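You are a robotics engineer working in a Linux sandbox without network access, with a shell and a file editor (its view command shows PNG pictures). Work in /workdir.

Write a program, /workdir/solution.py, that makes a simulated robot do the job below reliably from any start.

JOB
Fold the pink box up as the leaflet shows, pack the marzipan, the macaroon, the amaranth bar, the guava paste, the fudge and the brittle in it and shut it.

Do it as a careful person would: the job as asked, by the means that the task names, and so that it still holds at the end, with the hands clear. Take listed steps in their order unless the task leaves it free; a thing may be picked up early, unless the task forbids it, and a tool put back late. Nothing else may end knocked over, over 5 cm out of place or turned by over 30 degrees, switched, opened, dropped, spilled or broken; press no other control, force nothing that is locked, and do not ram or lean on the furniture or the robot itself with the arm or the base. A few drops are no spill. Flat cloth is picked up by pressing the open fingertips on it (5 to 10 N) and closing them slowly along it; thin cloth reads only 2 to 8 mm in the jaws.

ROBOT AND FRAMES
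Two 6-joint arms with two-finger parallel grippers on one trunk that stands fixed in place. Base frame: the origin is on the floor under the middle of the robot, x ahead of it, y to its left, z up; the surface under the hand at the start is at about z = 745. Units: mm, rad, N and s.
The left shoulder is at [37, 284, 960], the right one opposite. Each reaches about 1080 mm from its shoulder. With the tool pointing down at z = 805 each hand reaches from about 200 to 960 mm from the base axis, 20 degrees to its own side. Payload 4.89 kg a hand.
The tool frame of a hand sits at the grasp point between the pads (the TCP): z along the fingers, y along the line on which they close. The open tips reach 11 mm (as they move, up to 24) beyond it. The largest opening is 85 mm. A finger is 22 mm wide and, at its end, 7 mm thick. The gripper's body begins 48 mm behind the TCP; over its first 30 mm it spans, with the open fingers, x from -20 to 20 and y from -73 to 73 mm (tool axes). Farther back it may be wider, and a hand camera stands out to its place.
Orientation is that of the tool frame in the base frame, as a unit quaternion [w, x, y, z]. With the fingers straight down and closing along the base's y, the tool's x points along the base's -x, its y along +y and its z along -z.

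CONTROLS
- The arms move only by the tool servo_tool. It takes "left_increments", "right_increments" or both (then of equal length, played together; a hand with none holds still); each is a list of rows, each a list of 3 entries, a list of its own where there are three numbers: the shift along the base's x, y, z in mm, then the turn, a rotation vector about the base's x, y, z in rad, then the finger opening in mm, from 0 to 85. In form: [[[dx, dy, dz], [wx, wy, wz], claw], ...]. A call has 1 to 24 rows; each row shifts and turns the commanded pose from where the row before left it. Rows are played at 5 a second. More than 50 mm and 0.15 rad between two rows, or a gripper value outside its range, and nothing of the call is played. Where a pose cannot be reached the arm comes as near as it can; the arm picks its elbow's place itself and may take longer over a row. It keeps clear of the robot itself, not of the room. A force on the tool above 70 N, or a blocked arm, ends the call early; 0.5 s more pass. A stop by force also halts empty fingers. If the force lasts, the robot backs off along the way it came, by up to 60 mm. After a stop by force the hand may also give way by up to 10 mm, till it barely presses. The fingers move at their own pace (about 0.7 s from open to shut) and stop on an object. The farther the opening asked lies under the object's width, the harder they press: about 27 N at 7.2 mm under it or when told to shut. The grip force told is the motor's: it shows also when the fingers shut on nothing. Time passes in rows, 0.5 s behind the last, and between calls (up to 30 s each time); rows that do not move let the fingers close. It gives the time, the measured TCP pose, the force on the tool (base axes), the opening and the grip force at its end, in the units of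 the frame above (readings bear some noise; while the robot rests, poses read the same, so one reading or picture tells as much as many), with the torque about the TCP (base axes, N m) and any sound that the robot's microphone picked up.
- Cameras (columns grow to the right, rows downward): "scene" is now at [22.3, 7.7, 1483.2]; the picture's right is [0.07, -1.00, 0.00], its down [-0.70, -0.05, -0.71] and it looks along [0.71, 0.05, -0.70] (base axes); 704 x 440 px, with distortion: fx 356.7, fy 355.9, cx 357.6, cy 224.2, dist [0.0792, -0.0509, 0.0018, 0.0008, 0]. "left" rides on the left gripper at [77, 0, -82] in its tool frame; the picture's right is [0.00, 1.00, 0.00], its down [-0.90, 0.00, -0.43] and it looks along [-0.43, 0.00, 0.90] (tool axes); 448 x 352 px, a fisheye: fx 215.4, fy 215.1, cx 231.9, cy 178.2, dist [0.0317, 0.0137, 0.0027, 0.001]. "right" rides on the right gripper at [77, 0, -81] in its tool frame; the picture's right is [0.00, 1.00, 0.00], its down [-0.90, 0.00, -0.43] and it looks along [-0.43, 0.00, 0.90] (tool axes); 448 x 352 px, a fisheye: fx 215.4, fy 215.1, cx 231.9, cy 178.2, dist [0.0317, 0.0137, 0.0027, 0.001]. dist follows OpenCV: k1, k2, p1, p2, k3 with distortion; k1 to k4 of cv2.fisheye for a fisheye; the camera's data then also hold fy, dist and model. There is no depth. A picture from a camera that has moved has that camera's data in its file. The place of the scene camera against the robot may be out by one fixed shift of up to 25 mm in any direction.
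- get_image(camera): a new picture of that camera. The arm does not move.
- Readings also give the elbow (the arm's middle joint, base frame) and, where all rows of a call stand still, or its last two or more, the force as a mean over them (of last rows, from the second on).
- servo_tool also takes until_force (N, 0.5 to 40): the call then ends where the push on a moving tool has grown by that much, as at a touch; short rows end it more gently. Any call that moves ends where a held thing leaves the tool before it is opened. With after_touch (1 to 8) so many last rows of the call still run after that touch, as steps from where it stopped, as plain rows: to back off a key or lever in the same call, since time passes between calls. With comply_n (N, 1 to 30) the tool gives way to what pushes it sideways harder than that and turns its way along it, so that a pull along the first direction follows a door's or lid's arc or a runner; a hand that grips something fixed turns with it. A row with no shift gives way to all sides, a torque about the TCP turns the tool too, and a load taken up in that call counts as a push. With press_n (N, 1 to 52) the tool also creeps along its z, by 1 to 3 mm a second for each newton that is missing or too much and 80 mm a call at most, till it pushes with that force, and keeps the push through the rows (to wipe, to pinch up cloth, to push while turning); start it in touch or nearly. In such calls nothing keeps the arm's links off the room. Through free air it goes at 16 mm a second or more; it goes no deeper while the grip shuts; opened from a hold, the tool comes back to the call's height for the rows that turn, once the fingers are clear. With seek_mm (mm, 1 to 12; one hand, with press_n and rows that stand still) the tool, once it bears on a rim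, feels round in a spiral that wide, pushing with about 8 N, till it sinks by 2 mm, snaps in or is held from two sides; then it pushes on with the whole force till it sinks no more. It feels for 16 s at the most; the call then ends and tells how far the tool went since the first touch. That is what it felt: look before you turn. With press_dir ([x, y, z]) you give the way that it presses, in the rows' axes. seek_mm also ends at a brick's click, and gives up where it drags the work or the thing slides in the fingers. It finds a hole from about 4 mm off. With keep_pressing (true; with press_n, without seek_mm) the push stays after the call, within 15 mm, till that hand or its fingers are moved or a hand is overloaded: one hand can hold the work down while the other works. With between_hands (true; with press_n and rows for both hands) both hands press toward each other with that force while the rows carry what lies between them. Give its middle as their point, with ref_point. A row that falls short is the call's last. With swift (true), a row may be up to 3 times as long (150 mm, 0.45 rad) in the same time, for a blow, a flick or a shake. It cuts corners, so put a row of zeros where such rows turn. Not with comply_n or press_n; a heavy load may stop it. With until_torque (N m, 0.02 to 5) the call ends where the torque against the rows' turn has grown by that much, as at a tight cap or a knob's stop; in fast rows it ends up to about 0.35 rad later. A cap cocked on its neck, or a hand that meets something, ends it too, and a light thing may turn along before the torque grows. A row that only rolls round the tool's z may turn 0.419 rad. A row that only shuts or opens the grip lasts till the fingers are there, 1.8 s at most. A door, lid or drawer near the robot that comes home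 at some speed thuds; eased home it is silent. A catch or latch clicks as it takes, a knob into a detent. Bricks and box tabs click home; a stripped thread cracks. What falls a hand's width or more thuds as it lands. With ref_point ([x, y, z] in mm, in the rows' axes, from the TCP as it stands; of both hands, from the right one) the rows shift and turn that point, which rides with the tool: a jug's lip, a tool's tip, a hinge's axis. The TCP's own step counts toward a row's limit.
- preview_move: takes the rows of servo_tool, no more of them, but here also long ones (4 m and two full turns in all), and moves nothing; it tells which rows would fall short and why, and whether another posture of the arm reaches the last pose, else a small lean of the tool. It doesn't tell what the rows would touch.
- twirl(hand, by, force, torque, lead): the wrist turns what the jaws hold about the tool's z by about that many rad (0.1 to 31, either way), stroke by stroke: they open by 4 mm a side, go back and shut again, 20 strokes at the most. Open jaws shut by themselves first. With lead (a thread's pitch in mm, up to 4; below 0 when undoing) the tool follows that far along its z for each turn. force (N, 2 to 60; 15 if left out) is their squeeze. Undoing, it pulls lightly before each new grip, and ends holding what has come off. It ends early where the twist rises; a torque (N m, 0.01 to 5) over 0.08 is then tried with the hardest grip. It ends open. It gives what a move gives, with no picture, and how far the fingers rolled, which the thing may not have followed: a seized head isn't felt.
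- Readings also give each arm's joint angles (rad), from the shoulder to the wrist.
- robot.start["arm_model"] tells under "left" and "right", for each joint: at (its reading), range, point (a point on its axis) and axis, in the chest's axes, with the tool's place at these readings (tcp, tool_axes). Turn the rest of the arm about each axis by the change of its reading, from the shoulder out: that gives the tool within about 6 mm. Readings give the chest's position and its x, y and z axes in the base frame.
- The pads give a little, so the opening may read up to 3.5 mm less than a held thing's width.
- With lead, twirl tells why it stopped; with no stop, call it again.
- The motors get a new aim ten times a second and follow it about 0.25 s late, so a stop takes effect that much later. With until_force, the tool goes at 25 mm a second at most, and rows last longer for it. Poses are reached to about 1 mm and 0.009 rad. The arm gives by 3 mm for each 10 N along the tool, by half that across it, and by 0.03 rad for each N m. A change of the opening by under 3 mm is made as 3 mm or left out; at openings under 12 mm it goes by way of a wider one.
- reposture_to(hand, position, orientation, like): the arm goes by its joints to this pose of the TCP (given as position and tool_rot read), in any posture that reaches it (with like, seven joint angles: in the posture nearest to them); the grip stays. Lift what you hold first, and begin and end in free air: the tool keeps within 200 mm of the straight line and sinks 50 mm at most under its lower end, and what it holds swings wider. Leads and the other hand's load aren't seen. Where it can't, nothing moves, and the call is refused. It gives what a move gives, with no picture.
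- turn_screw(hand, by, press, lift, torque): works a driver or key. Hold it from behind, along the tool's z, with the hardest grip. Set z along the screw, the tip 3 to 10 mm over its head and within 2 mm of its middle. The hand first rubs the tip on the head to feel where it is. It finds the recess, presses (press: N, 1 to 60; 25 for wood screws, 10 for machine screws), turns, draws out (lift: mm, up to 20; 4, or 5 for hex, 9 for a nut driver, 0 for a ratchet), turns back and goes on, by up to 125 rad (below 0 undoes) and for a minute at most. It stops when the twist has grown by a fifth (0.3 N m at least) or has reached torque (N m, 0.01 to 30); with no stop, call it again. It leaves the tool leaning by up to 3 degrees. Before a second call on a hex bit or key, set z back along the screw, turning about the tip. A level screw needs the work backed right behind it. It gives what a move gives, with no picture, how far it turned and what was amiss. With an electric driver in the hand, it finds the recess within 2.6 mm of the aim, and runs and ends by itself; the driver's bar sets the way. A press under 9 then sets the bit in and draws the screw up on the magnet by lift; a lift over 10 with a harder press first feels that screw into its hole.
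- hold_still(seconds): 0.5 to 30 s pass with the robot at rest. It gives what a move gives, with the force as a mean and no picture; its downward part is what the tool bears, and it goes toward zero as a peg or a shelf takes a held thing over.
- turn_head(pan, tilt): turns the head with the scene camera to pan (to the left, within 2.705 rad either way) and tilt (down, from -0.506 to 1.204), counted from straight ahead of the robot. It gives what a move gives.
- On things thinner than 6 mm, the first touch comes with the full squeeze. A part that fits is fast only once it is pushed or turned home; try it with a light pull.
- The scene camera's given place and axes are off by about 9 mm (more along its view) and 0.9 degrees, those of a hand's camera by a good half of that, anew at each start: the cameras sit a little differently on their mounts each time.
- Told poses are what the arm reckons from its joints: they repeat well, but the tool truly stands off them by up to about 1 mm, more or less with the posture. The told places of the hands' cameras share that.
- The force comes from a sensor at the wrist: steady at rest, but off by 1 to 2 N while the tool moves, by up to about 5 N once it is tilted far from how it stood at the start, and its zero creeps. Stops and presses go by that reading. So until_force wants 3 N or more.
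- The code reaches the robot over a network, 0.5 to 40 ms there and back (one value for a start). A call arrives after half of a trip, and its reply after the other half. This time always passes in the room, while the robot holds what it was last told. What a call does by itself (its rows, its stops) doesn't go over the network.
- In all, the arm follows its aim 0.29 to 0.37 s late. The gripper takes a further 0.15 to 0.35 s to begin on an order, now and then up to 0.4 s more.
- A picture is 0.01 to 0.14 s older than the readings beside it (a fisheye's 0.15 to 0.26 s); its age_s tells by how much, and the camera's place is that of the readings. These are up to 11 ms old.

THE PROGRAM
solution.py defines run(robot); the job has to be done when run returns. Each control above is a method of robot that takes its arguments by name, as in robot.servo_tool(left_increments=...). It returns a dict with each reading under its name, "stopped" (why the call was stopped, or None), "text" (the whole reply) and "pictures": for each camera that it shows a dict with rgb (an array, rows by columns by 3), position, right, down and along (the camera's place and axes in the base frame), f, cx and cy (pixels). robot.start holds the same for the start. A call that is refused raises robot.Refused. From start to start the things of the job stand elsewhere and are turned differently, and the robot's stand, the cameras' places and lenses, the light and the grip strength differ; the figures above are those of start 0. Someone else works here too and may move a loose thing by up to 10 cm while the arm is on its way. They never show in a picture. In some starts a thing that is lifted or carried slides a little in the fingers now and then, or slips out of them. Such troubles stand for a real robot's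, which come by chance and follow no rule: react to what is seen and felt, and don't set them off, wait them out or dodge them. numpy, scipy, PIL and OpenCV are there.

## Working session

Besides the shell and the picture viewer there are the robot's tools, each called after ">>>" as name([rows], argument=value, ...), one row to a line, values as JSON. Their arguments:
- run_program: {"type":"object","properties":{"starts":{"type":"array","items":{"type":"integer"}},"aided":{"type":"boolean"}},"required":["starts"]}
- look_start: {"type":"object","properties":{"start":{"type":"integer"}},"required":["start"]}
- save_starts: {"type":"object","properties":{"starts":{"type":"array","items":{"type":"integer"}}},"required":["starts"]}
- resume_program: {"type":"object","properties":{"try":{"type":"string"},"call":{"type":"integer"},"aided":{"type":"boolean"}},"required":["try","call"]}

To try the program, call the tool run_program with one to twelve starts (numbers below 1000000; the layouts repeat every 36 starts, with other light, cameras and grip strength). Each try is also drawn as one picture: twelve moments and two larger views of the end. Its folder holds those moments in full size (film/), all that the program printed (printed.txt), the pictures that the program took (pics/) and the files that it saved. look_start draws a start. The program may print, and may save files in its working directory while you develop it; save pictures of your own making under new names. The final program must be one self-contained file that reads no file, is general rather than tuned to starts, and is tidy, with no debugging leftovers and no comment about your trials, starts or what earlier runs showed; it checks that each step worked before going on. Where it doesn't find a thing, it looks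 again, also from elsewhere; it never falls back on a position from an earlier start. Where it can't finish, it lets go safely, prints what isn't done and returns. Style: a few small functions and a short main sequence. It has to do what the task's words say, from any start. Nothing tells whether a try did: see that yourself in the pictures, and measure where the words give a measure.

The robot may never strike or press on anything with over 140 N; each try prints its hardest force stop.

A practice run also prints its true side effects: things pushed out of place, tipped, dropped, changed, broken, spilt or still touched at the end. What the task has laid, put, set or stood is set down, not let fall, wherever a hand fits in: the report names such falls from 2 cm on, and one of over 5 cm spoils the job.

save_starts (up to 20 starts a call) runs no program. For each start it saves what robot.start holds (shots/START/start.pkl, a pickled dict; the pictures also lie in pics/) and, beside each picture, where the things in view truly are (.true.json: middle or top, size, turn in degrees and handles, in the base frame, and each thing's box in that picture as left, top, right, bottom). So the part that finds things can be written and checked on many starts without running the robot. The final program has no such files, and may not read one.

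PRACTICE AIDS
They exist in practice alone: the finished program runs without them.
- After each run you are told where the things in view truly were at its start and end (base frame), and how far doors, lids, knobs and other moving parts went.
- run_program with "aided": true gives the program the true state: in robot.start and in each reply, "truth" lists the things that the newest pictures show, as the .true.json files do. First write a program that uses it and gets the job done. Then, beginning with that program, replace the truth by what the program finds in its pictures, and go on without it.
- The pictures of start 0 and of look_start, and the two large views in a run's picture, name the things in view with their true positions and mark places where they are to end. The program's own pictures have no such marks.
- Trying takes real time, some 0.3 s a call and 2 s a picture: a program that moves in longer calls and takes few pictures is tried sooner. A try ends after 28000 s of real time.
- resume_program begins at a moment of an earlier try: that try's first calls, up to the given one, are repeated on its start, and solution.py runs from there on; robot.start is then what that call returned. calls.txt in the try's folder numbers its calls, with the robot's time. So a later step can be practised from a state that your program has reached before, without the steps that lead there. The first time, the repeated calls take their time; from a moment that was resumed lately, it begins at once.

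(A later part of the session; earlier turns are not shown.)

```bash
cd /workdir && cat src/c_job.py
```

```text
# ---------------------------------------------------------------- placing the blank

FINGERS_ACROSS = rz(-90) @ DOWN         # closing along X, camera toward the lid
FRONT_HINGE, BACK_HINGE = vec(0, -96.6, 0), vec(0, 96.6, 1.5)


def leaning(hand, point):
    """A closed hand's orientation, leaning toward its shoulder as far as reaching the point takes."""
    away = point[:2] - SHOULDER[hand]
    lean = np.degrees(np.arcsin(np.clip((np.linalg.norm(away) - 870) / 266, 0, 0.75)))
    return rz(heading(away)) @ ry(-lean) @ rz(70 if hand == RIGHT else 0) @ DOWN


def work_place(eyes, inset, yaw, room, least_y):
    """A place for the box at the table's edge, with room between its front and the board."""
    x, clutter = eyes.edge + inset, eyes.clutter()
    near = clutter[np.abs(clutter[:, 0] - x) < 150]
    return vec(x, max([least_y, *(near[:, 1] + room)]), yaw)


def drag(arms, start, shift, slip):
    """Slides the flat blank with a closed fingertip of each hand; they lose a part of the way."""
    newtons, gap, step = [(10, 0, 20), (4, 0, 10), (25, 0, 10), (7, 30, 10), (10, 0, 4), (10, 0, 45)][VAR % 6]  #dev
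    ahead = vec(np.clip(-slip * shift[0] / 2, -50, 50), 0, 0)
    spots = {LEFT: vec(0, 200, 0) + ahead, RIGHT: vec(0, -160, 0) + ahead}

    def point(hand, place, z):
        return vec(place[0], place[1], z) + rz(place[2]) @ spots[hand]

    arms.set_frame((0, 0, 0))
    turn = {hand: leaning(hand, point(hand, start, 0)) for hand in HANDS}
    arms.move({hand: [(point(hand, start, z), turn[hand], gap) for z in (100, 12)] + [STAY] for hand in HANDS})
    arms.move({hand: [(point(hand, start, 1.5), None), STAY, STAY] for hand in HANDS}, step=6)
    depth = {hand: np.clip(1.5 + (arms.force(hand)[2] - newtons) / 2.6, -8, 6) for hand in HANDS}
    path = np.linspace(start, start + shift, 5)
    arms.move({hand: [(point(hand, place, depth[hand]), None) for place in path] + [STAY] for hand in HANDS}, step=step)
    show(arms, 'dragged')  #dev
    arms.move({hand: [(point(hand, path[-1], z), None) for z in (12, 120)] for hand in HANDS})


def place_blank(arms, eyes):
    arms.move({LEFT: [(vec(740, 250, 250), ry(12) @ DOWN, 85)], RIGHT: [(vec(740, -130, 250), ry(12) @ DOWN, 85)]})
    place, gain, weight = eyes.box('survey'), 1.0, vec(1, 1, 10)
    goal = work_place(eyes, 104, -15, 255, 190)
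    say('goal', goal)  #dev
    for _ in range(7):
        miss = goal - place
        if np.all(np.abs(miss) < (5, 12, 3)):
            break
        if miss[0] < -40:
            miss[1] = max(miss[1], 0)
        shift = miss * gain
        drag(arms, place, shift, 1 - 1 / gain)
        moved = eyes.box('drag', HANDS) - place
        say('   cmd', shift.round(), 'moved', moved, 'ratio', (moved * weight @ shift / (shift * weight @ shift)).round(2))  #dev
        place, gain = place + moved, np.clip(0.92 * (shift * weight @ shift) / max(1, moved * weight @ shift), 1, 1.9)
    for roll, x, y, z in ((0, 40, 140, 200), (70, 10, 160, 190), (-90, -20, 120, 170)):
        arms.move({LEFT: [(vec(x, y + 10, z), rz(roll) @ DOWN, 85)], RIGHT: [(vec(x, -y - 10, z), rx(12) @ rz(-roll) @ DOWN, 85)]})
        eyes.box('calib', HANDS)


# ---------------------------------------------------------------- sides and ears

def hold_floor(arms, hand, y, turn, newtons=32):
    """Pins the box to the table with a closed fingertip on its floor."""
    corner = tip(0, edge=11 * np.sign(-turn[2, 0]))
    arms.go(hand, (vec(0, y, 95), turn, 0, corner), (vec(0, y, 12), turn, 0, corner), (vec(0, y, 3), turn, 0, corner))
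    arms.bear_down(hand, newtons)
    show(arms, 'hold', hand)  #dev


def peel_far_side(arms, hinge):
    """Lifts the far side off the table by the friction of a pad pushed against its edge."""
    turn, pad, width = ry(5) @ FINGERS_ACROSS, tip(60, 1), 47.8
    start = hinge + EX * (width + 7) - UP * 0.7
    pushed = start - EX * 9
    arms.go(LEFT, *[(point, turn, 60, pad) for point in (start + UP * 70, start + UP * 6, start)], STAY, STAY,
            (start - EX * 5, turn, 60, pad), (pushed, turn, 60, pad))
    arms.press(LEFT, 16, -EX, rows=6)
    show(arms, 'edge ' + str(arms.where(LEFT, pad).round(1)), LEFT)  #dev
    arms.go(LEFT, *[(pushed - EX * width + (width - a / 48) * vec(cos(a), 0, sin(a)), turn, 60, pad)
                    for a in np.linspace(8, 48, 6)], step=10)
    show(arms, 'peeled', LEFT)  #dev
    arms.shift(LEFT, vec(22, 0, 3))
    arms.settle(LEFT)


def fold_side(arms, side):
    """Folds a side up and well over, so that it springs back to upright."""
    hinge, out = vec(side * 91.5, 10, 0), side * EX

    def on_face(a, radius):
        return hinge + UP * 1.5 + radius * (out * cos(a) + UP * sin(a)) + 1.5 * (out * sin(a) - UP * cos(a))

    def under_edge(a, tilt):
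        turn = ry(side * tilt) @ FINGERS_ACROSS
        return on_face(a, 47.8) + turn[:, 2] * 14 - out * 1.0, turn, 60, tip(60, side)

    def over(a):
        gap = np.interp(a, [88, 120], [60, 30])
        return on_face(a, 39), ry(side * 5) @ FINGERS_ACROSS, gap, tip(gap, side)

    if side > 0:
        peel_far_side(arms, hinge)
        rise = [under_edge(a, 5) for a in np.arange(20, 84, 9)]
    else:                               # this side overhangs the table's edge
        rise = [under_edge(a, np.interp(a, [0, 83], [55, 5])) for a in np.arange(-7, 84, 9)]
    first, rest = rise[0][0], rise[0][1:]
    outside = first + out * (12 if side > 0 else 32)
    arms.go(LEFT, (outside + UP * (25 if side > 0 else 70), *rest), (outside, *rest), *rise,
            *[over(a) for a in np.linspace(88, 146, 8)], STAY, STAY)
    show(arms, 'over', LEFT)  #dev
    arms.wait(4)
    arms.go(LEFT, *[over(a) for a in (130, 113, 96, 80)],
            *[(hinge + out * 22 + UP * z, over(0)[1], 60, tip(60, side)) for z in (40, 75)])


def fold_ear(arms, hand, side, end, turn):
    """Sweeps an ear inward with one finger, then pinches it flat against its side."""
    inner = -1 if turn[0, 1] * side > 0 else 1
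    pivot = vec(side * 93.5, end * 93.2, 18)

    def sweep(a):
        along, normal = vec(-side * sin(a), end * cos(a), 0), vec(side * cos(a), end * sin(a), 0)
        clear = 1.5 + 11 * abs(normal @ turn[:, 0]) + 3.5 * abs(normal @ turn[:, 1])
        gap = np.interp(a, [0, 80], [16, 55])
        return pivot + along * 40 + normal * clear, turn, gap, tip(gap, inner) + EY * inner * 3.5

    def pinch(gap, lift=0):
        return vec(side * 91.5, end * 67.2, 18 + lift), turn, gap, tip(gap, -inner)

    first = sweep(-20)
    arms.go(hand, (first[0] + UP * 55, *first[1:]), first, *[sweep(a) for a in np.linspace(-7, 125, 10)],
            *[pinch(gap) for gap in (40, 30, 22, 17)], STAY, STAY)
    show(arms, 'ear over', hand)  #dev
    arms.go(hand, pinch(25), pinch(25), pinch(25, 56))


def fold_sides_and_ears(arms, eyes):
    hold_floor(arms, RIGHT, -55, rx(35) @ rz(90) @ DOWN, 35)
    arms.go(LEFT, (vec(-50, 40, 130), FINGERS_ACROSS, 85))
    eyes.box('held', HANDS)
    for side in (-1, 1):
        fold_side(arms, side)
        arms.go(LEFT, (vec(side * 50, 40, 130), FINGERS_ACROSS, 85))
        eyes.box('side', HANDS)
    for side in (1, -1):
        fold_ear(arms, LEFT, side, 1, FINGERS_ACROSS)
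    arms.go(LEFT, (vec(0, 70, 140), FINGERS_ACROSS, 85))
    eyes.box('back ears', HANDS)
    arms.lift_off(RIGHT, 100)
    turn = rx(27) @ rz(90) @ DOWN
    arms.go(RIGHT, (vec(0, -110, 130), turn, 85))
    hold_floor(arms, LEFT, 45, rx(-25) @ FINGERS_ACROSS, 30)
    eyes.box('swapped', HANDS)
    for side in (1, -1):
        fold_ear(arms, RIGHT, side, -1, turn)
    arms.go(RIGHT, (vec(0, -110, 130), turn, 85))
    eyes.box('front ears', HANDS)


# ---------------------------------------------------------------- the double front wall

def front_pose(y, z, tilt, gap, x=0):
    """The right hand's outer pad, so far inward from the front hinge and so high."""
    return FRONT_HINGE + vec(x, y, z), rx(tilt) @ ry(-15) @ DOWN, gap, tip(gap, -1, 8)


def grip_near_side(arms):
    point, turn = vec(-91.5, 35, 16), rx(-15) @ FINGERS_ACROSS
    arms.go(LEFT, (point + UP * 70, turn, 40), (point, turn, 40))
    arms.go(LEFT, (point, turn, 0))
    show(arms, 'side grip', LEFT)  #dev


def raise_front(arms):
    """Tips the box to get a finger under the front strip, and stands the strip up."""
    arms.go(RIGHT, front_pose(-116, 110, 33, 60), front_pose(-116, 40, 33, 60))
    arms.shift(LEFT, UP * 33, step=15)
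    show(arms, 'box lifted')  #dev
    arms.go(RIGHT, front_pose(-116, 3, 33, 60), STAY, STAY, front_pose(-92, 3, 33, 60), front_pose(-92, 6, 33, 60))
    arms.shift(LEFT, -UP * 33, step=15)
    arms.bear_down(LEFT, 18)
    show(arms, 'box down')  #dev

    def arc(a):
        radius = np.interp(a, [0, 50, 100], [92, 86, 80])
        return front_pose(-radius * cos(a), radius * sin(a), np.interp(a, [30, 90], [33, 10]), 60)

    arms.go(RIGHT, *[arc(a) for a in range(10, 91, 8)])
    show(arms, 'front up', RIGHT)  #dev
    arms.go(RIGHT, *[arc(a) for a in (75, 60, 45)], *[front_pose(y, z, 0, 60) for y, z in ((-100, 60), (-110, 70), (-110, 125))])


def roll_front(arms):
    """Breaks the two top creases in turn by rolling the strip over the ears with the closed fingers."""
    def over_top(a):
        clear = 1.5 + 4 * abs(cos(a + 35))
        return 24 * sin(a) - clear * cos(a), 51.7 + 24 * cos(a) + clear * sin(a), 35

    def way(*points):
        return [front_pose(*point, 0, -30) for point in points]

    arms.go(RIGHT, *way((-112, 125, 20), (-100, 40, 35), *[(-76 * cos(a) - 5, 76 * sin(a), 35) for a in range(40, 91, 10)],
                        *[over_top(a) for a in range(15, 91, 15)]), STAY, STAY)
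    show(arms, 'rolled', RIGHT)  #dev
    arms.wait(2)
    arms.go(RIGHT, *way((38, 53, 0)), step=6)
    arms.go(RIGHT, *way((38, 20, 0)), STAY, STAY, step=6)
    show(arms, 'pushed', RIGHT)  #dev
    arms.wait(1)
    arms.go(RIGHT, *way((38, 55, 0), (20, 125, 0)), step=20)
    arms.go(RIGHT, wall_pose(-85, 110, 30, 85))


def wall_pose(y, z, tilt, gap):
    return front_pose(y, z, tilt, gap, -50)


def double_front(arms):
    """Folds the inner wall down between the fingers."""
    def fold(a):
        z = np.interp(a, [40, 90], [36, 14])
        reach = vec(1 + 6.6 * min(1, a / 90) + 38 * sin(a) - 1.5 * cos(a), 51.7 + 38 * cos(a) + 1.5 * sin(a) - z)
        return wall_pose(-1, z, heading(reach), np.linalg.norm(reach))

    arms.go(RIGHT, *[wall_pose(*p) for p in ((-85, 85, 30, 85), (-56, 26, 30, 85), (-25, 26, 30, 85), (-10, 32, 30, 85),
                                             (-1, 36, 30, 85), (-1, 36, 60, 85), (-1, 36, 60, 70))], STAY, STAY)
    show(arms, 'wall up', RIGHT)  #dev
    arms.go(RIGHT, *[fold(a) for a in (40, 55, 70, 80, 90)], STAY, *[fold(a) for a in (100, 110, 120, 130, 140, 148)], STAY, STAY)
    show(arms, 'fold 148', RIGHT)  #dev
    arms.go(RIGHT, *[wall_pose(-1.5, *p) for p in ((18, 4, 26), (20, 0, 22), (21, 0, 18), (22, 0, 14))], *[STAY] * 3,
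            wall_pose(-1.5, 22, 0, 10.5), *[STAY] * 3)
    show(arms, 'gap 10.5', RIGHT)  #dev


def lock_front(arms):
    """Presses on the wall's top while the right hand shuts it, till the tabs click into the floor."""
    top, turn = vec(55, -90, 54), rx(-38) @ FINGERS_ACROSS
    arms.go(LEFT, (None, None, 40), *[STAY] * 3)
    arms.lift_off(LEFT, 80)
    arms.go(LEFT, (vec(20, 30, 100), turn, 0), (top + vec(0, 40, 40), turn, 0), (top + UP * 16, turn, 0), STAY, (top + UP * 4, turn, 0))
    for newtons in (30, 42, 52):
        arms.press(LEFT, newtons, rows=5, keep_pressing=True)
        show(arms, 'pressed')  #dev
        if arms.clicks >= 2:
            break
        arms.go(RIGHT, wall_pose(3.3, 22, 0, 0), *[STAY] * 4)
        show(arms, 'clamped')  #dev
        if arms.clicks >= 2:
            break
        arms.go(RIGHT, wall_pose(3.3, 14, 0, 0), STAY, step=3)
        show(arms, 'slid')  #dev
        arms.go(RIGHT, wall_pose(3.3, 20, 0, 0), wall_pose(-3, 20, 0, 14), *[STAY] * 4, wall_pose(-3, 22, 0, 14))
        show(arms, 'opened')  #dev
    arms.lift_off(LEFT, 35)
    arms.go(LEFT, (vec(30, 40, 130), rx(-25) @ FINGERS_ACROSS, 85))


def fold_front(arms, eyes):
    arms.lift_off(LEFT, 80)
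    grip_near_side(arms)
    arms.go(RIGHT, (vec(0, -160, 130), rx(22) @ DOWN, 60))
    raise_front(arms)
    eyes.box('front raised', HANDS)
    roll_front(arms)
    eyes.box('front rolled', HANDS)
    double_front(arms)
    lock_front(arms)
    arms.go(RIGHT, wall_pose(-17, 22, 0, 40), *[STAY] * 3, wall_pose(-17, 130, 0, 40), wall_pose(-20, 130, 0, 85))
    eyes.box('front locked', HANDS)


def turn_box(arms, eyes):
    """Carries the box by its front wall to where the lid hangs over the table's edge."""
    goal = work_place(eyes, 112, np.interp(eyes.edge, [580, 680], [20, 31]), 165, 170)
    say('goal', goal)  #dev
    arms.move({RIGHT: [front_pose(-17, 90, 0, 40), front_pose(-17, 20, 0, 40)], LEFT: [(vec(-150, 150, 170), ry(-20) @ FINGERS_ACROSS, 85)]})
    arms.go(RIGHT, front_pose(3.3, 20, 0, 0), STAY, STAY)
    arms.go(RIGHT, front_pose(3.3, 28, 0, 0))
    arms.set_frame(goal)
    arms.go(RIGHT, front_pose(3.3, 28, 0, 0), front_pose(3.3, 20, 0, 0), STAY, step=20, turn=0.07)
    show(arms, 'carried', RIGHT)  #dev
    arms.go(RIGHT, front_pose(-12, 20, 0, 30), *[STAY] * 3, front_pose(-12, 110, 0, 30))
    eyes.box('turned', HANDS)


# ---------------------------------------------------------------- back wall, wings and flap

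def lid_frame(angle):
    """The lid's hinge, its direction and its inner normal when it stands at this angle."""
    wall = min(angle, 90)
    return BACK_HINGE + 50.1 * vec(0, cos(wall), sin(wall)), vec(0, cos(angle), sin(angle)), vec(0, -sin(angle), cos(angle))


def raise_back(arms):
    """Stands the back wall up by lifting the lid where it overhangs the table."""
    turn = ry(-52) @ FINGERS_ACROSS

    def arc(a):
        return vec(np.interp(a, [0, 90], [-108, -100]), 96.6 + 103 * cos(a), 103 * sin(a)), turn, 0

    arms.go(LEFT, (vec(-145, 200, 70), ry(-25) @ FINGERS_ACROSS, 0), (vec(-142, 200, -22), turn, 0), *[arc(a) for a in range(-14, 92, 7)], STAY, STAY)
    show(arms, 'lid up', LEFT)  #dev
    arms.wait(3)
    arms.go(LEFT, *[arc(a) for a in range(84, 25, -9)], (vec(-140, 195, 35), turn, 0),
            (vec(-165, 215, 140), ry(-15) @ FINGERS_ACROSS, 0))


def flap_frame(part, angle, swing, slant):
    """For a wing (part +-1) or the flap (0): the tool's orientation, the crease, outward, inner normal."""
    hinge, along, normal = lid_frame(angle)
    if part:
        out, axis, crease = part * EX, along, hinge + part * EX * 87.1 + along * 150
    else:
        out, axis, crease = along, -EX, hinge + along * 183
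    across = cos(swing) * out - sin(swing) * normal
    z = -(axis * cos(slant) + across * sin(slant))
    x = -part * (across * cos(slant) - axis * sin(slant)) if part else -EX
    return np.c_[x, np.cross(z, x), z], crease, out, normal


def twist_flap(arms, part, rest):
    """Pinches a wing or the flap and breaks its crease by turning the hand about it."""
    top = 100 if part else 110
    back = 0.585 * (top - 15)           # where the card springs back to

    def pose(a, gap, angle, lift=0):
        turn, crease, out, normal = flap_frame(part, angle, -a, np.interp(a, [0, 100], [10, 32]) if part else 90)
        point = crease + (25 if part else 18) * (cos(a) * out + sin(a) * normal) - turn[:, 2] * lift
        return point - (5 * lid_frame(angle)[1] if part else 0), turn, gap, vec(0, 0, 24)

    dip = 0 if part else 20
    arms.go(LEFT, pose(0, 80, rest - 3, 125), pose(0, 80, rest - 3))
    arms.go(LEFT, pose(0, 80, rest), pose(0, 2, rest))
    show(arms, 'pinch', LEFT)  #dev
    arms.go(LEFT, *[pose(a, 2, rest - dip * a / top) for a in np.linspace(8, top, top // 8)], STAY, STAY)
    show(arms, 'twisted', LEFT)  #dev
    arms.go(LEFT, *[pose(a, 8, rest + np.interp(a, [back, top], [6, -dip])) for a in np.linspace(top - 8, back, 6)],
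            pose(back, 40, rest + 3), pose(back, 40, rest + 3, 100 if part else 60))


def squeeze_flap(arms, part, top):
    """Stands the lid up with one finger and presses a wing or the flap flat on it with the other."""
    def pose(a, angle, wider=0, lift=0, aside=0):
        swing = 90 - a / 2
        turn, crease, out, normal = flap_frame(part, angle, swing, np.clip(angle - 15, 0, 30) if part else 90)
        if not part:
            turn = rx(max(0, swing - angle + 22)) @ turn
        finger = 1 if turn[:, 1] @ (sin(swing) * out + cos(swing) * normal) < 0 else -1
        gap = min(85, 60 * cos(a / 2) + 3 * sin(a / 2) + wider)
        point = crease + out * (aside - 30) - 1.5 * normal + lift * (lid_frame(angle)[1] if part else -turn[:, 2])
        return point, turn, gap, tip(gap, finger, 11 * part)

    if part:
        approach = [pose(50, 40, 30, 120, 60), pose(50, 22, 30, 60, 70), pose(50, 20, 30, 0, 45)]
    else:
        approach = [(vec(0, 400, 290), rx(-50) @ DOWN, 85), pose(50, 42, 30, 140), pose(50, 26, 30, 120)]
    arms.go(LEFT, *approach, *[pose(50, angle, 30) for angle in np.linspace(20 if part else 26, 92, 10)])
    show(arms, 'caught', LEFT)  #dev
    arms.go(LEFT, pose(50, 92, 12), *[pose(a, 92) for a in np.linspace(50, top, 12)], *[STAY] * 4)
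    show(arms, 'squeezed', LEFT)  #dev
    arms.wait(1 if part else 4)
    aside = 40 if part else 0
    arms.go(LEFT, *[pose(a, 92) for a in np.linspace(top - 10, 90, 5)], *[pose(90, angle, 15) for angle in np.linspace(85, 34, 7)],
            pose(90, 34, 35, 100, aside), pose(90, 50, 35, 140, aside))


def fold_lid(arms, eyes):
    hold_floor(arms, RIGHT, -20, ry(-15) @ rx(20) @ DOWN)
    eyes.box('held', HANDS)
    raise_back(arms)
    eyes.box('back')
    for part, top in ((-1, 168), (1, 168), (0, (174, 180)[START % 2])):
        twist_flap(arms, part, eyes.lid())
        eyes.box('twisted')
        squeeze_flap(arms, part, top)
        eyes.box('squeezed')
    arms.lift_off(RIGHT, 130)


# ---------------------------------------------------------------- packing and shutting

# name: length, width, height, X in the box, Y where it comes down, Y where it is left, tilt of the hand
SWEETS = {
    "marzipan": (43, 43, 17, 37, -27, -27, 0),
    "macaroon": (43, 43, 20, -35, -27, -27, 0),
    "amaranth bar": (50, 34, 18, 37, 38, 3, 6),
    "guava paste": (42, 32, 19, -35, 38, 3, 6),
    "fudge": (52, 28, 19, 37, 58, 58, 12),
    "brittle": (50, 32, 17, -35, 58, 58, 12),
}
PACK_LEAN = 24


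def grasp_turn(point, yaw, is_round):
    """The hand's orientation for a sweet: closing across it, and leaning enough to reach it."""
    away = point[:2] - SHOULDER[RIGHT]
    off = 0 if is_round else wrap(yaw - heading(away), 180)
    short = np.linalg.norm(away) - 905
    for lean, tilt in ((PACK_LEAN, 0), (28, 0), (28, 6), (31, 6), (31, 12), (32, 18)):
        turn = rz(heading(away) + off) @ rx(-np.sign(off) * tilt) @ ry(-lean) @ DOWN
        if 266 * turn[:2, 2] @ away / np.linalg.norm(away) >= short:
            break
    return turn


def pack(arms, eyes, name, box):
    length, width, height, x, entry, y, tilt = SWEETS[name]
    spot = tip(width) + vec(0, 0, 0)
    arms.set_frame((0, 0, 0))
    point, yaw = eyes.sweet(name)
    point = point - UP * arms.origin[2]
    turn = grasp_turn(point, yaw, length == width)
    arms.go(RIGHT, (point + UP * 110 - turn[:, 2] * 20, turn, 85, spot))
    snap(arms, 'over ' + name, (RIGHT,))  #dev
    point, yaw = eyes.sweet(name)
    point = point - UP * arms.origin[2]
    turn = grasp_turn(point, yaw, length == width)
    low = 2.5 + 11 * abs(turn[2, 0]) + width / 2 * abs(turn[2, 1])
    arms.go(RIGHT, *[(point + UP * z, turn, width + 22, spot) for z in (60, 35, low)], STAY)
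    arms.go(RIGHT, (None, None, width - 4))
    say('   grip', name, arms.last['right_finger_gap'], arms.last['right_finger_force'])  #dev
    arms.go(RIGHT, (point + UP * 30, turn, None, spot), (point + UP * 110, turn, None, spot))
    arms.set_frame(box)
    lean = np.degrees(np.arcsin(abs(turn[2, 0])))
    turn = rx(tilt) @ ry(-PACK_LEAN) @ DOWN
    low = 3 + low + length / 2 * sin(abs(lean - PACK_LEAN)) + width / 2 * sin(tilt)
    arms.go(RIGHT, (vec(x, entry, 110), turn, None, spot))
    arms.go(RIGHT, (vec(x, entry, 45), turn, None, spot))
    arms.go(RIGHT, *[(vec(x, *p), turn, None, spot) for p in ((entry, low + 3), (y, low + 3), (y, low))], STAY, step=12)
    show(arms, 'down ' + name, RIGHT)  #dev
    arms.go(RIGHT, (None, None, width + 7), STAY, STAY, STAY)
    arms.go(RIGHT, (vec(x, y, 45), turn, None, spot), (vec(0, -20, 120), rx(8) @ ry(-PACK_LEAN) @ DOWN, None, spot), (None, None, 85), step=25)
    box = eyes.box('packed ' + name, (RIGHT,))
    say('   at', name, (arms.axes.T @ (vec(*TRUTH[name]['centre']) - arms.origin)).round(), TRUTH[name]['yaw'], TRUTH[name]['tilt'])  #dev
    return box


def shut(arms, eyes, tuck=True):
    """Swings the lid shut with one closed hand while the other stops the box and tucks the flap in."""
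    def behind_lid(angle, clear=0):
        hinge, along, normal = lid_frame(angle)
        clear += np.interp(angle, [28, 55], [12, 5])
        return hinge + along * 150 - normal * clear, rx(np.interp(angle, [28, 90, 165], [-68, -55, -25])) @ DOWN, 0

    stop, poke = rx(30) @ ry(-25) @ DOWN, rx(55) @ ry(-15) @ DOWN
    arms.go(RIGHT, (vec(-20, -135, 110), stop, 0), (vec(-20, -125, 25), stop, 0), (vec(-20, -104, 25), stop, 0))
    arms.go(LEFT, (vec(0, 400, 220), behind_lid(28)[1], 0), (vec(0, 380, 90), behind_lid(28)[1], 0),
            *[behind_lid(a) for a in np.linspace(28, 90, 8)], *[behind_lid(a) for a in range(100, 161, 10)], behind_lid(164), STAY)
    snap(arms, 'shut 164', HANDS); show(arms, 'shut 164')  #dev
    arms.go(RIGHT, (vec(-20, -125, 30), stop, 0), (vec(-20, -125, 69), poke, 0))
    if tuck:
        arms.go(RIGHT, (vec(-20, -82, 69), poke, 0), STAY, step=12)
        snap(arms, 'tucked', HANDS); show(arms, 'tucked')  #dev
        arms.move({LEFT: [behind_lid(167), behind_lid(170), STAY], RIGHT: [(vec(-20, -82, 66), poke, 0), (vec(-20, -86, 63), poke, 0), STAY]}, step=5)
        snap(arms, 'shut 170', HANDS); show(arms, 'shut 170')  #dev
        arms.go(RIGHT, (vec(-20, -125, 69), poke, 0))
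        show(arms, 'out')  #dev
    for a in (175, 180):
        arms.go(LEFT, behind_lid(a), STAY, until_force=20)
        show(arms, 'shut %d' % a)  #dev
    arms.go(LEFT, behind_lid(180, -6), STAY, until_force=15)
    snap(arms, 'pressed', HANDS); show(arms, 'pressed')  #dev
    arms.go(LEFT, behind_lid(180, -25), STAY, until_force=12)
    show(arms, 'pressed more')  #dev
    arms.wait(3)
    arms.go(LEFT, behind_lid(180, 20), step=4)
    show(arms, 'eased')  #dev
    arms.go(LEFT, behind_lid(180, 110), step=10)
    arms.go(RIGHT, (vec(-30, -140, 130), ry(-20) @ rx(15) @ DOWN, 85))
    eyes.box('shut')
    arms.wait(10)
    eyes.box('later', HANDS)


def pack_all(arms, eyes):
    box = eyes.box('open', HANDS)
    arms.set_frame((0, 0, 0))
    middle = vec(*eyes.clutter().mean(0), 170); arms.go(RIGHT, (middle, grasp_turn(middle, 0, True), 85))
    snap(arms, 'board', (RIGHT,))  #dev
    for name in SWEETS:
        box = pack(arms, eyes, name, box)


def run(robot):
    try:
        arms = Arms(robot)
        eyes = Eyes(arms)
        t = robot.start['t']
        if t == 0:
            place_blank(arms, eyes)
            fold_sides_and_ears(arms, eyes)
            fold_front(arms, eyes)
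            turn_box(arms, eyes)
            return
        eyes.box('resumed')
        if t < 230:
            for part, top in ((-1, 156), (1, 156), (0, 163)):
                twist_flap(arms, part, 35)
                squeeze_flap(arms, part, top)
                eyes.box('squeezed', HANDS)
        else:
            squeeze_flap(arms, 0, 148)
            eyes.box('squeezed', HANDS)
        arms.lift_off(RIGHT, 130)
        pack_all(arms, eyes)
        shut(arms, eyes, t > 230)
    except Exception as e:
        import traceback; say(traceback.format_exc()); print('FAILED', str(e)[:80])
```

```bash
cd /workdir && cat src/b_see.py && cat src/b_see_aided.py && cat src/z_dev.py
```

```text
# ---------------------------------------------------------------- seeing

def around(outline, spacing=9):
    """Points all along a closed outline."""
    corners = np.array(outline, float)
    return np.vstack([np.linspace(a, b, 1 + int(np.linalg.norm(b - a) / spacing), endpoint=False)
                      for a, b in zip(corners, np.roll(corners, -1, 0))])


def blank_panels():
    """Each panel's parent, a point on its crease, the way it extends and its outline, all when flat."""
    def strip(parent, start, end, wide, narrow):
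        return parent, (0, start), EY * np.sign(end), [(-wide, start), (wide, start), (narrow, end), (-narrow, end)]

    panels = {"floor": strip(None, -96.6, 96.6, 91.5, 91.5),
              "front": strip("floor", -96.6, -146.8, 92, 92), "top": strip("front", -146.8, -153.4, 89, 89),
              "inner": strip("top", -153.4, -200, 89, 86), "back": strip("floor", 96.6, 146.7, 89.5, 89.5),
              "lid": strip("back", 146.7, 329.7, 87.1, 87.1), ("flap", 0): strip("lid", 329.7, 370.3, 83, 70)}
    for side in (-1, 1):
        wall = [(91.5, -93.2), (139.3, -93.2), (139.3, 93.2), (91.5, 93.2)]
        wing = [(87.1, 153), (95, 156), (106, 165), (117, 180), (126, 197), (126, 304), (87.1, 318)]
        panels["side", side] = "floor", (side * 91.5, 0), side * EX, vec(side, 1) * wall
        panels["flap", side] = "lid", (side * 87.1, 0), side * EX, vec(side, 1) * wing
        for end in (-1, 1):
            ear = [(93, 93.2), (138.7, 93.2), (138.2, 130 - end), (129.5, 150 - end), (93, 150 - end)]
            panels["ear", side, end] = ("side", side), (0, end * 93.2), end * EY, vec(side, end) * ear
    return {name: (parent, vec(*crease, 1.5), np.cross(way, UP), around(outline))
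            for name, (parent, crease, way, outline) in panels.items()}


PANELS = blank_panels()


def box_outlines(place, folds):
    """The outlines of both faces of every panel of the box, folded so far, in the base frame."""
    frames, outlines = {None: (rz(place[2]), vec(place[0], place[1], TABLE_Z))}, {}
    for name, (parent, crease, axis, flat) in PANELS.items():
        turn, origin = frames[parent]
        folded = turn @ cv2.Rodrigues(axis * np.radians(folds.get(name, 0)))[0]
        frames[name] = folded, origin + (turn - folded) @ crease
        outlines[name] = [np.c_[flat, np.full(len(flat), z)] @ folded.T + frames[name][1] for z in (0, 3)]
    return outlines


def sample(image, pixels):
    flat = pixels.reshape(-1, pixels.shape[-2], 2).astype(np.float32)
    return cv2.remap(image, flat, None, cv2.INTER_LINEAR).reshape(pixels.shape[:-1] + image.shape[2:])


def grid(xs, ys, z):
    return np.stack(np.broadcast_arrays(xs[:, None], ys[None, :], float(z)), -1)


class View:
    """A hand camera's picture. Its colours are logarithms against the table's wood: red over green,
    blue over green, and green. The mount is the camera's error in place and turn."""

    def __init__(self, picture, mount, edge):
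        self.picture, self.mount = picture, mount
        self.position, self.axes = vec(*picture["position"]), np.array([picture[k] for k in ("right", "down", "along")])
        red, green, blue = cv2.split(np.log(cv2.GaussianBlur(np.float32(picture["rgb"]), (0, 0), 0.7) + 8))
        colour = np.dstack([red - green, blue - green, green])
        table = sample(colour, self.project(grid(np.arange(20, 380, 8) + edge, np.arange(-350, 600, 8), TABLE_Z)))
        table = table[table[..., 2] > 4.2]
        if len(table) < 50:
            table = colour.reshape(-1, 3)
        self.colour = colour - np.median(table[table[:, 1] <= np.percentile(table[:, 1], 35)], 0)
        reddish, _, light = cv2.split(self.colour)
        hidden = np.uint8((light < -0.55) & (reddish < 0.1) | (light < -1.7))       # fingers, and the lens's rim
        self.clear = np.float32(cv2.dilate(hidden, np.ones((3, 3))) == 0)

    def project(self, points, change=0):
        mount, lens = self.mount + change, self.picture
        x, y, z = np.moveaxis(((points - self.position) @ self.axes.T - mount[:3]) @ cv2.Rodrigues(np.radians(mount[3:]))[0], -1, 0)
        radius = np.hypot(x, y) + 1e-9
        angle = np.arctan2(radius, z)
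        scale = angle * np.polyval([*lens["dist"][::-1], 1], np.minimum(angle, 1.6) ** 2) / radius
        return np.stack([lens["f"] * x * scale + lens["cx"], lens["fy"] * y * scale + lens["cy"]], -1)

    def silhouette(self, outlines):
        """The box's mask, which of its outlines' points lie on the mask's rim, and the rim's normals there."""
        faces = [self.project(face) for pair in outlines.values() for face in pair]
        mask = np.zeros(np.multiply(self.clear.shape, 2), np.uint8)
        for face in faces + [(a + b) / 2 for a, b in zip(faces[::2], faces[1::2])]:
            cv2.fillPoly(mask, [np.int32(face * 16 + 4)], 1, shift=3)
        pixels = np.vstack(faces)
        normals = np.vstack([np.roll(face, 1, 0) - np.roll(face, -1, 0) for face in faces]) @ [[0, 1], [-1, 0]]
        normals /= np.linalg.norm(normals, axis=1, keepdims=True) + 1e-9
        covered = sample(mask, 2 * (pixels[:, None] + normals[:, None] * vec(-5, -1, 1, 5)[:, None]) + 0.5).astype(int)
        way = covered @ [1, 1, -1, -1] / 2
        rim = (np.abs(way) == 1) & (sample(self.clear, pixels[:, None] + normals[:, None] * vec(-3, 0, 3)[:, None]).min(1) > 0.9)
        return mask[::2, ::2], rim, (normals * way[:, None])[rim]

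    def pinkness(self):
        """From -1 to 1: what could be card, before it is known how the card looks in this picture."""
        reddish, bluish, light = cv2.split(self.colour)
        return np.clip(np.minimum((bluish - 0.14) / 0.08, (light - 1.3 * reddish + 1.15) / 0.2), -1, 1) * self.clear

    def likeness(self, mask):
        """From -1 to 1: whether a pixel's colour is commoner within the mask or next to it."""
        cells = np.clip((self.colour - (-0.5, -0.5, -1.8)) / (0.06, 0.05, 0.12), 0, 23).astype(int) @ [576, 24, 1]
        inside = cv2.erode(mask, np.ones((5, 5))) * self.clear
        beside = (cv2.dilate(mask, np.ones((41, 41))) - cv2.dilate(mask, np.ones((5, 5)))) * self.clear
        within, without = (gaussian_filter(np.bincount(cells.ravel(), part.ravel(), 24 ** 3).reshape(24, 24, 24), 0.8).ravel()
                           / (part.sum() + 1) + 1e-5 for part in (inside, beside))
        return np.float32((within - without) / (within + without))[cells] * self.clear


def stacked(outlines):
    return np.vstack([face for pair in outlines.values() for face in pair])


def search_box(views, place, folds, reach, turns):
    """The place, up to so far from the given one, where the box's rim best parts pink from the rest."""
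    steps = np.arange(-reach, reach + 1, 12)
    shifts, best = grid(steps, steps, 0).reshape(-1, 1, 3), (-np.inf, place)
    pinks = [cv2.GaussianBlur(view.pinkness(), (0, 0), 3) for view in views]
    for turn in np.arange(-turns, turns + 1, 6):
        outlines, score = box_outlines(place + (0, 0, turn), folds), np.zeros(len(shifts))
        for view, pink in zip(views, pinks):
            _, rim, normals = view.silhouette(outlines)
            if rim.sum() > 20:
                pixels, out = view.project(stacked(outlines)[rim][::4] + shifts), 7 * normals[::4]
                score += (sample(pink, pixels - out) - sample(pink, pixels + out)).sum(1)
        best = max(best, (score.max(), place + shifts[score.argmax(), 0] + (0, 0, turn)), key=lambda pair: pair[0])
    return best[1]


def fit_box(views, place, folds, loose=(), mounts=()):
    """Fits the box's place, its loose folds and the given mounts to the rims in the views.
    Returns the place, the folds and the share of the rims that was found where it belongs."""
    count = 3 + len(loose)
    state = start = vec(*place, *[folds[name] for name in loose])
    spread = vec(40, 40, 15, *[5] * len(loose), *[4, 4, 4, 0.5, 0.5, 0.5] * len(mounts))

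    def outlines(values):
        return box_outlines(values[:3], {**folds, **dict(zip(loose, values[3:]))})

    for reach in (16, 12, 8, 5, 4, 4):
        now = outlines(state)
        points, moved = stacked(now), [stacked(outlines(state + 0.1 * unit)) for unit in np.eye(count)]
        slopes, misses = [], []
        for view in views:
            mask, rim, normals = view.silhouette(now)
            if rim.sum() < 10:
                continue
            pixels, offsets = view.project(points[rim]), np.arange(-reach - 3, reach + 4)
            across = sample(view.likeness(mask), pixels[:, None] + normals[:, None] * offsets[:, None])
            at = 3 + np.cumsum(across, 1)[:, 3:-3].argmax(1)
            near = np.take_along_axis(across, at[:, None] + np.arange(-2, 4), 1)
            sharp = near[:, :2].mean(1) - near[:, -2:].mean(1) > 0.7
            misses.append(np.where(sharp, offsets[at] + 0.5 + near[:, 1:5].sum(1) / 2, 99))
            others = [view.project(other[rim]) for other in moved] + [
                view.project(points[rim], 0.1 * unit * (mount is view.mount)) for mount in mounts for unit in np.eye(6)]
            slopes.append(np.array([((other - pixels) * normals).sum(1) / 0.1 for other in others]).T)
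        if not misses:
            return place, folds, 0
        slopes, misses, step = np.vstack(slopes), np.concatenate(misses), np.zeros(len(spread))
        for _ in range(4):
            weighted = slopes.T * (misses < 99) / (1 + ((misses - slopes @ step) / (reach / 4)) ** 2) ** 2 / 4
            drift = np.concatenate([state - start, *mounts])
            step = np.linalg.solve(weighted @ slopes + np.diag(spread ** -2.0), weighted @ misses - drift / spread ** 2)
        state = state + step[:count]
        for mount, change in zip(mounts, step[count:].reshape(-1, 6)):
            mount += change
    return state[:3], {**folds, **dict(zip(loose, state[3:]))}, (np.abs(misses) < 1.5).sum() / max(len(misses), 80)


# ---------------------------------------------------------------- aided stand-in for the eyes
def project(p,X):
    X=np.asarray(X,float); sh=X.shape[:-1]
    c=(X.reshape(-1,3)-np.array(p['position']))@np.array([p['right'],p['down'],p['along']]).T; d=p['dist']
    r=np.hypot(c[:,0],c[:,1])+1e-9; th=np.arctan2(r,c[:,2]); t2=th*th
    td=th*(1+t2*(d[0]+t2*(d[1]+t2*(d[2]+t2*d[3]))))
    return np.c_[p['f']*c[:,0]/r*td+p['cx'],p['fy']*c[:,1]/r*td+p['cy']].reshape(*sh,2)
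def edge1(p):
    x=np.arange(440,800,2.); y=np.arange(-250,450,6.)
    uv=project(p,np.stack(np.broadcast_arrays(x[:,None],y[None,:],745.),-1)).astype(np.float32); h,w=p['rgb'].shape[:2]
    ok=(uv[...,0]>1)&(uv[...,0]<w-2)&(uv[...,1]>1)&(uv[...,1]<h-2)
    g=np.log(cv2.remap(np.asarray(p['rgb']),uv[...,0],uv[...,1],cv2.INTER_LINEAR)[...,1]+12.)
    k=3; d=np.zeros_like(g); d[k:-k]=(g[2*k:]-g[:-2*k])*(ok[2*k:]&ok[:-2*k])
    return x[(np.tanh(d/0.5).sum(1)/np.maximum(ok.sum(1),40)).argmax()]
class Eyes:
    def __init__(s,arms):
        s.arms=arms; absorb(arms.robot.start); P=arms.robot.start.get('pictures',{})
        s.edge=np.mean([edge1(P[h]) for h in HANDS]) if 'left' in P and arms.last['t']==0 else 580; say('edge',s.edge,'VAR',VAR)
    def box(s,tag,cams=('left','right','scene')):
        snap(s.arms,tag,cams); t=TRUTH['pink box']; place=vec(t['centre'][0],t['centre'][1],t['yaw']); s.arms.set_frame(place); show(s.arms,'LOOK '+tag); return place
    def lid(s):
        return TRUTH['pink box back wall']['now']+TRUTH['pink box lid']['now'] if 'pink box lid' in TRUTH and TRUTH['pink box back wall']['now']>20 else 44
    def sweet(s,name):
        t=TRUTH[name]; return vec(t['centre'][0],t['centre'][1],t['foot_top_z'][0]),t['yaw']
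    def clutter(s):
        G=np.array([(-78,36),(-78,-36),(0,36),(0,-36),(78,36),(78,-36)],float); N=list(SWEETS)
        k=[i for i,n in enumerate(N) if n in TRUTH]; P=np.array([TRUTH[N[i]]['centre'][:2] for i in k]); A=G[k]
        a=np.degrees(np.angle(((P-P.mean(0))@[1,1j]*np.conj((A-A.mean(0))@[1,1j])).sum())); R=rz(a)[:2,:2]; c=P.mean(0)-R@A.mean(0)
        return c+np.array([(u,v) for u in np.linspace(-115,115,12) for v in np.linspace(-75,75,8)])@R.T


# ---------------------------------------------------------------- dev only
import os, pickle, json
_log=open('log.txt','w'); _dat=open('data.pkl','wb')
START=int((re.findall(r'start(\d+)',os.getcwd()) or [0])[-1]); VAR=START//36
TRUTH={}; _now=[[]]
def say(*a): _log.write(' '.join(map(str,a))+'\n'); _log.flush()
def absorb(reply):
    _now[0]=reply.get('truth',[])
    for t in _now[0]: TRUTH[t['name']]=dict(t,t=reply.get('t'))
def trace(arms,reply):
    absorb(reply)
    extra=[l for l in reply['text'].split('\n') if l and not l.startswith(('t:','left','right','chest','head','stopped'))]
    if extra: say('   NOTE',str(extra)[:300])
    if reply['stopped']: say('   STOPPED',reply['stopped'][:90])
def angles():
    o=''
    for t in _now[0]:
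        if t['name']=='pink box': o+=f"box {t['centre'][0]:.0f} {t['centre'][1]:.0f} y{t['yaw']:.0f} "+(f"z{t['centre'][2]:.0f} t{t['tilt']} " if t['tilt'] else '')
    for t in sorted(_now[0],key=lambda t:t['name']):
        if 'now' in t and abs(t['now'])>1.5: o+=f"{''.join(w[0] for w in t['name'].split()[2:]) if t['name']!='pink box lid' else 'lid'}={t['now']:.0f} "
    return o
def show(arms,tag,h=None):
    o=tag
    for k in HANDS:
        if h in (None,k): o+=f" |{k[0]} {np.round(arms.where(k,tip(arms.gap(k)))).astype(int).tolist()} F{np.round(arms.force(k)).astype(int).tolist()} g{arms.gap(k):.0f}".replace(', ',' ')
    say(f"[{arms.last['t']}]",o,angles())
def snap(arms,tag,cams=('left','right','scene')):
    pics={}
    for c in cams:
        r=arms.robot.get_image(camera=c); absorb(r); p=dict(r['pictures'][c]); p['truth']=r.get('truth',[])
        p['rgb']=cv2.imencode('.png',np.asarray(p['rgb'])[...,::-1].copy())[1]; pics[c]=p
    pickle.dump(dict(tag=tag,pics=pics,last={k:v for k,v in arms.last.items() if k not in('pictures','truth')},truth=dict(TRUTH),origin=arms.origin,axes=arms.axes),_dat); _dat.flush()
```

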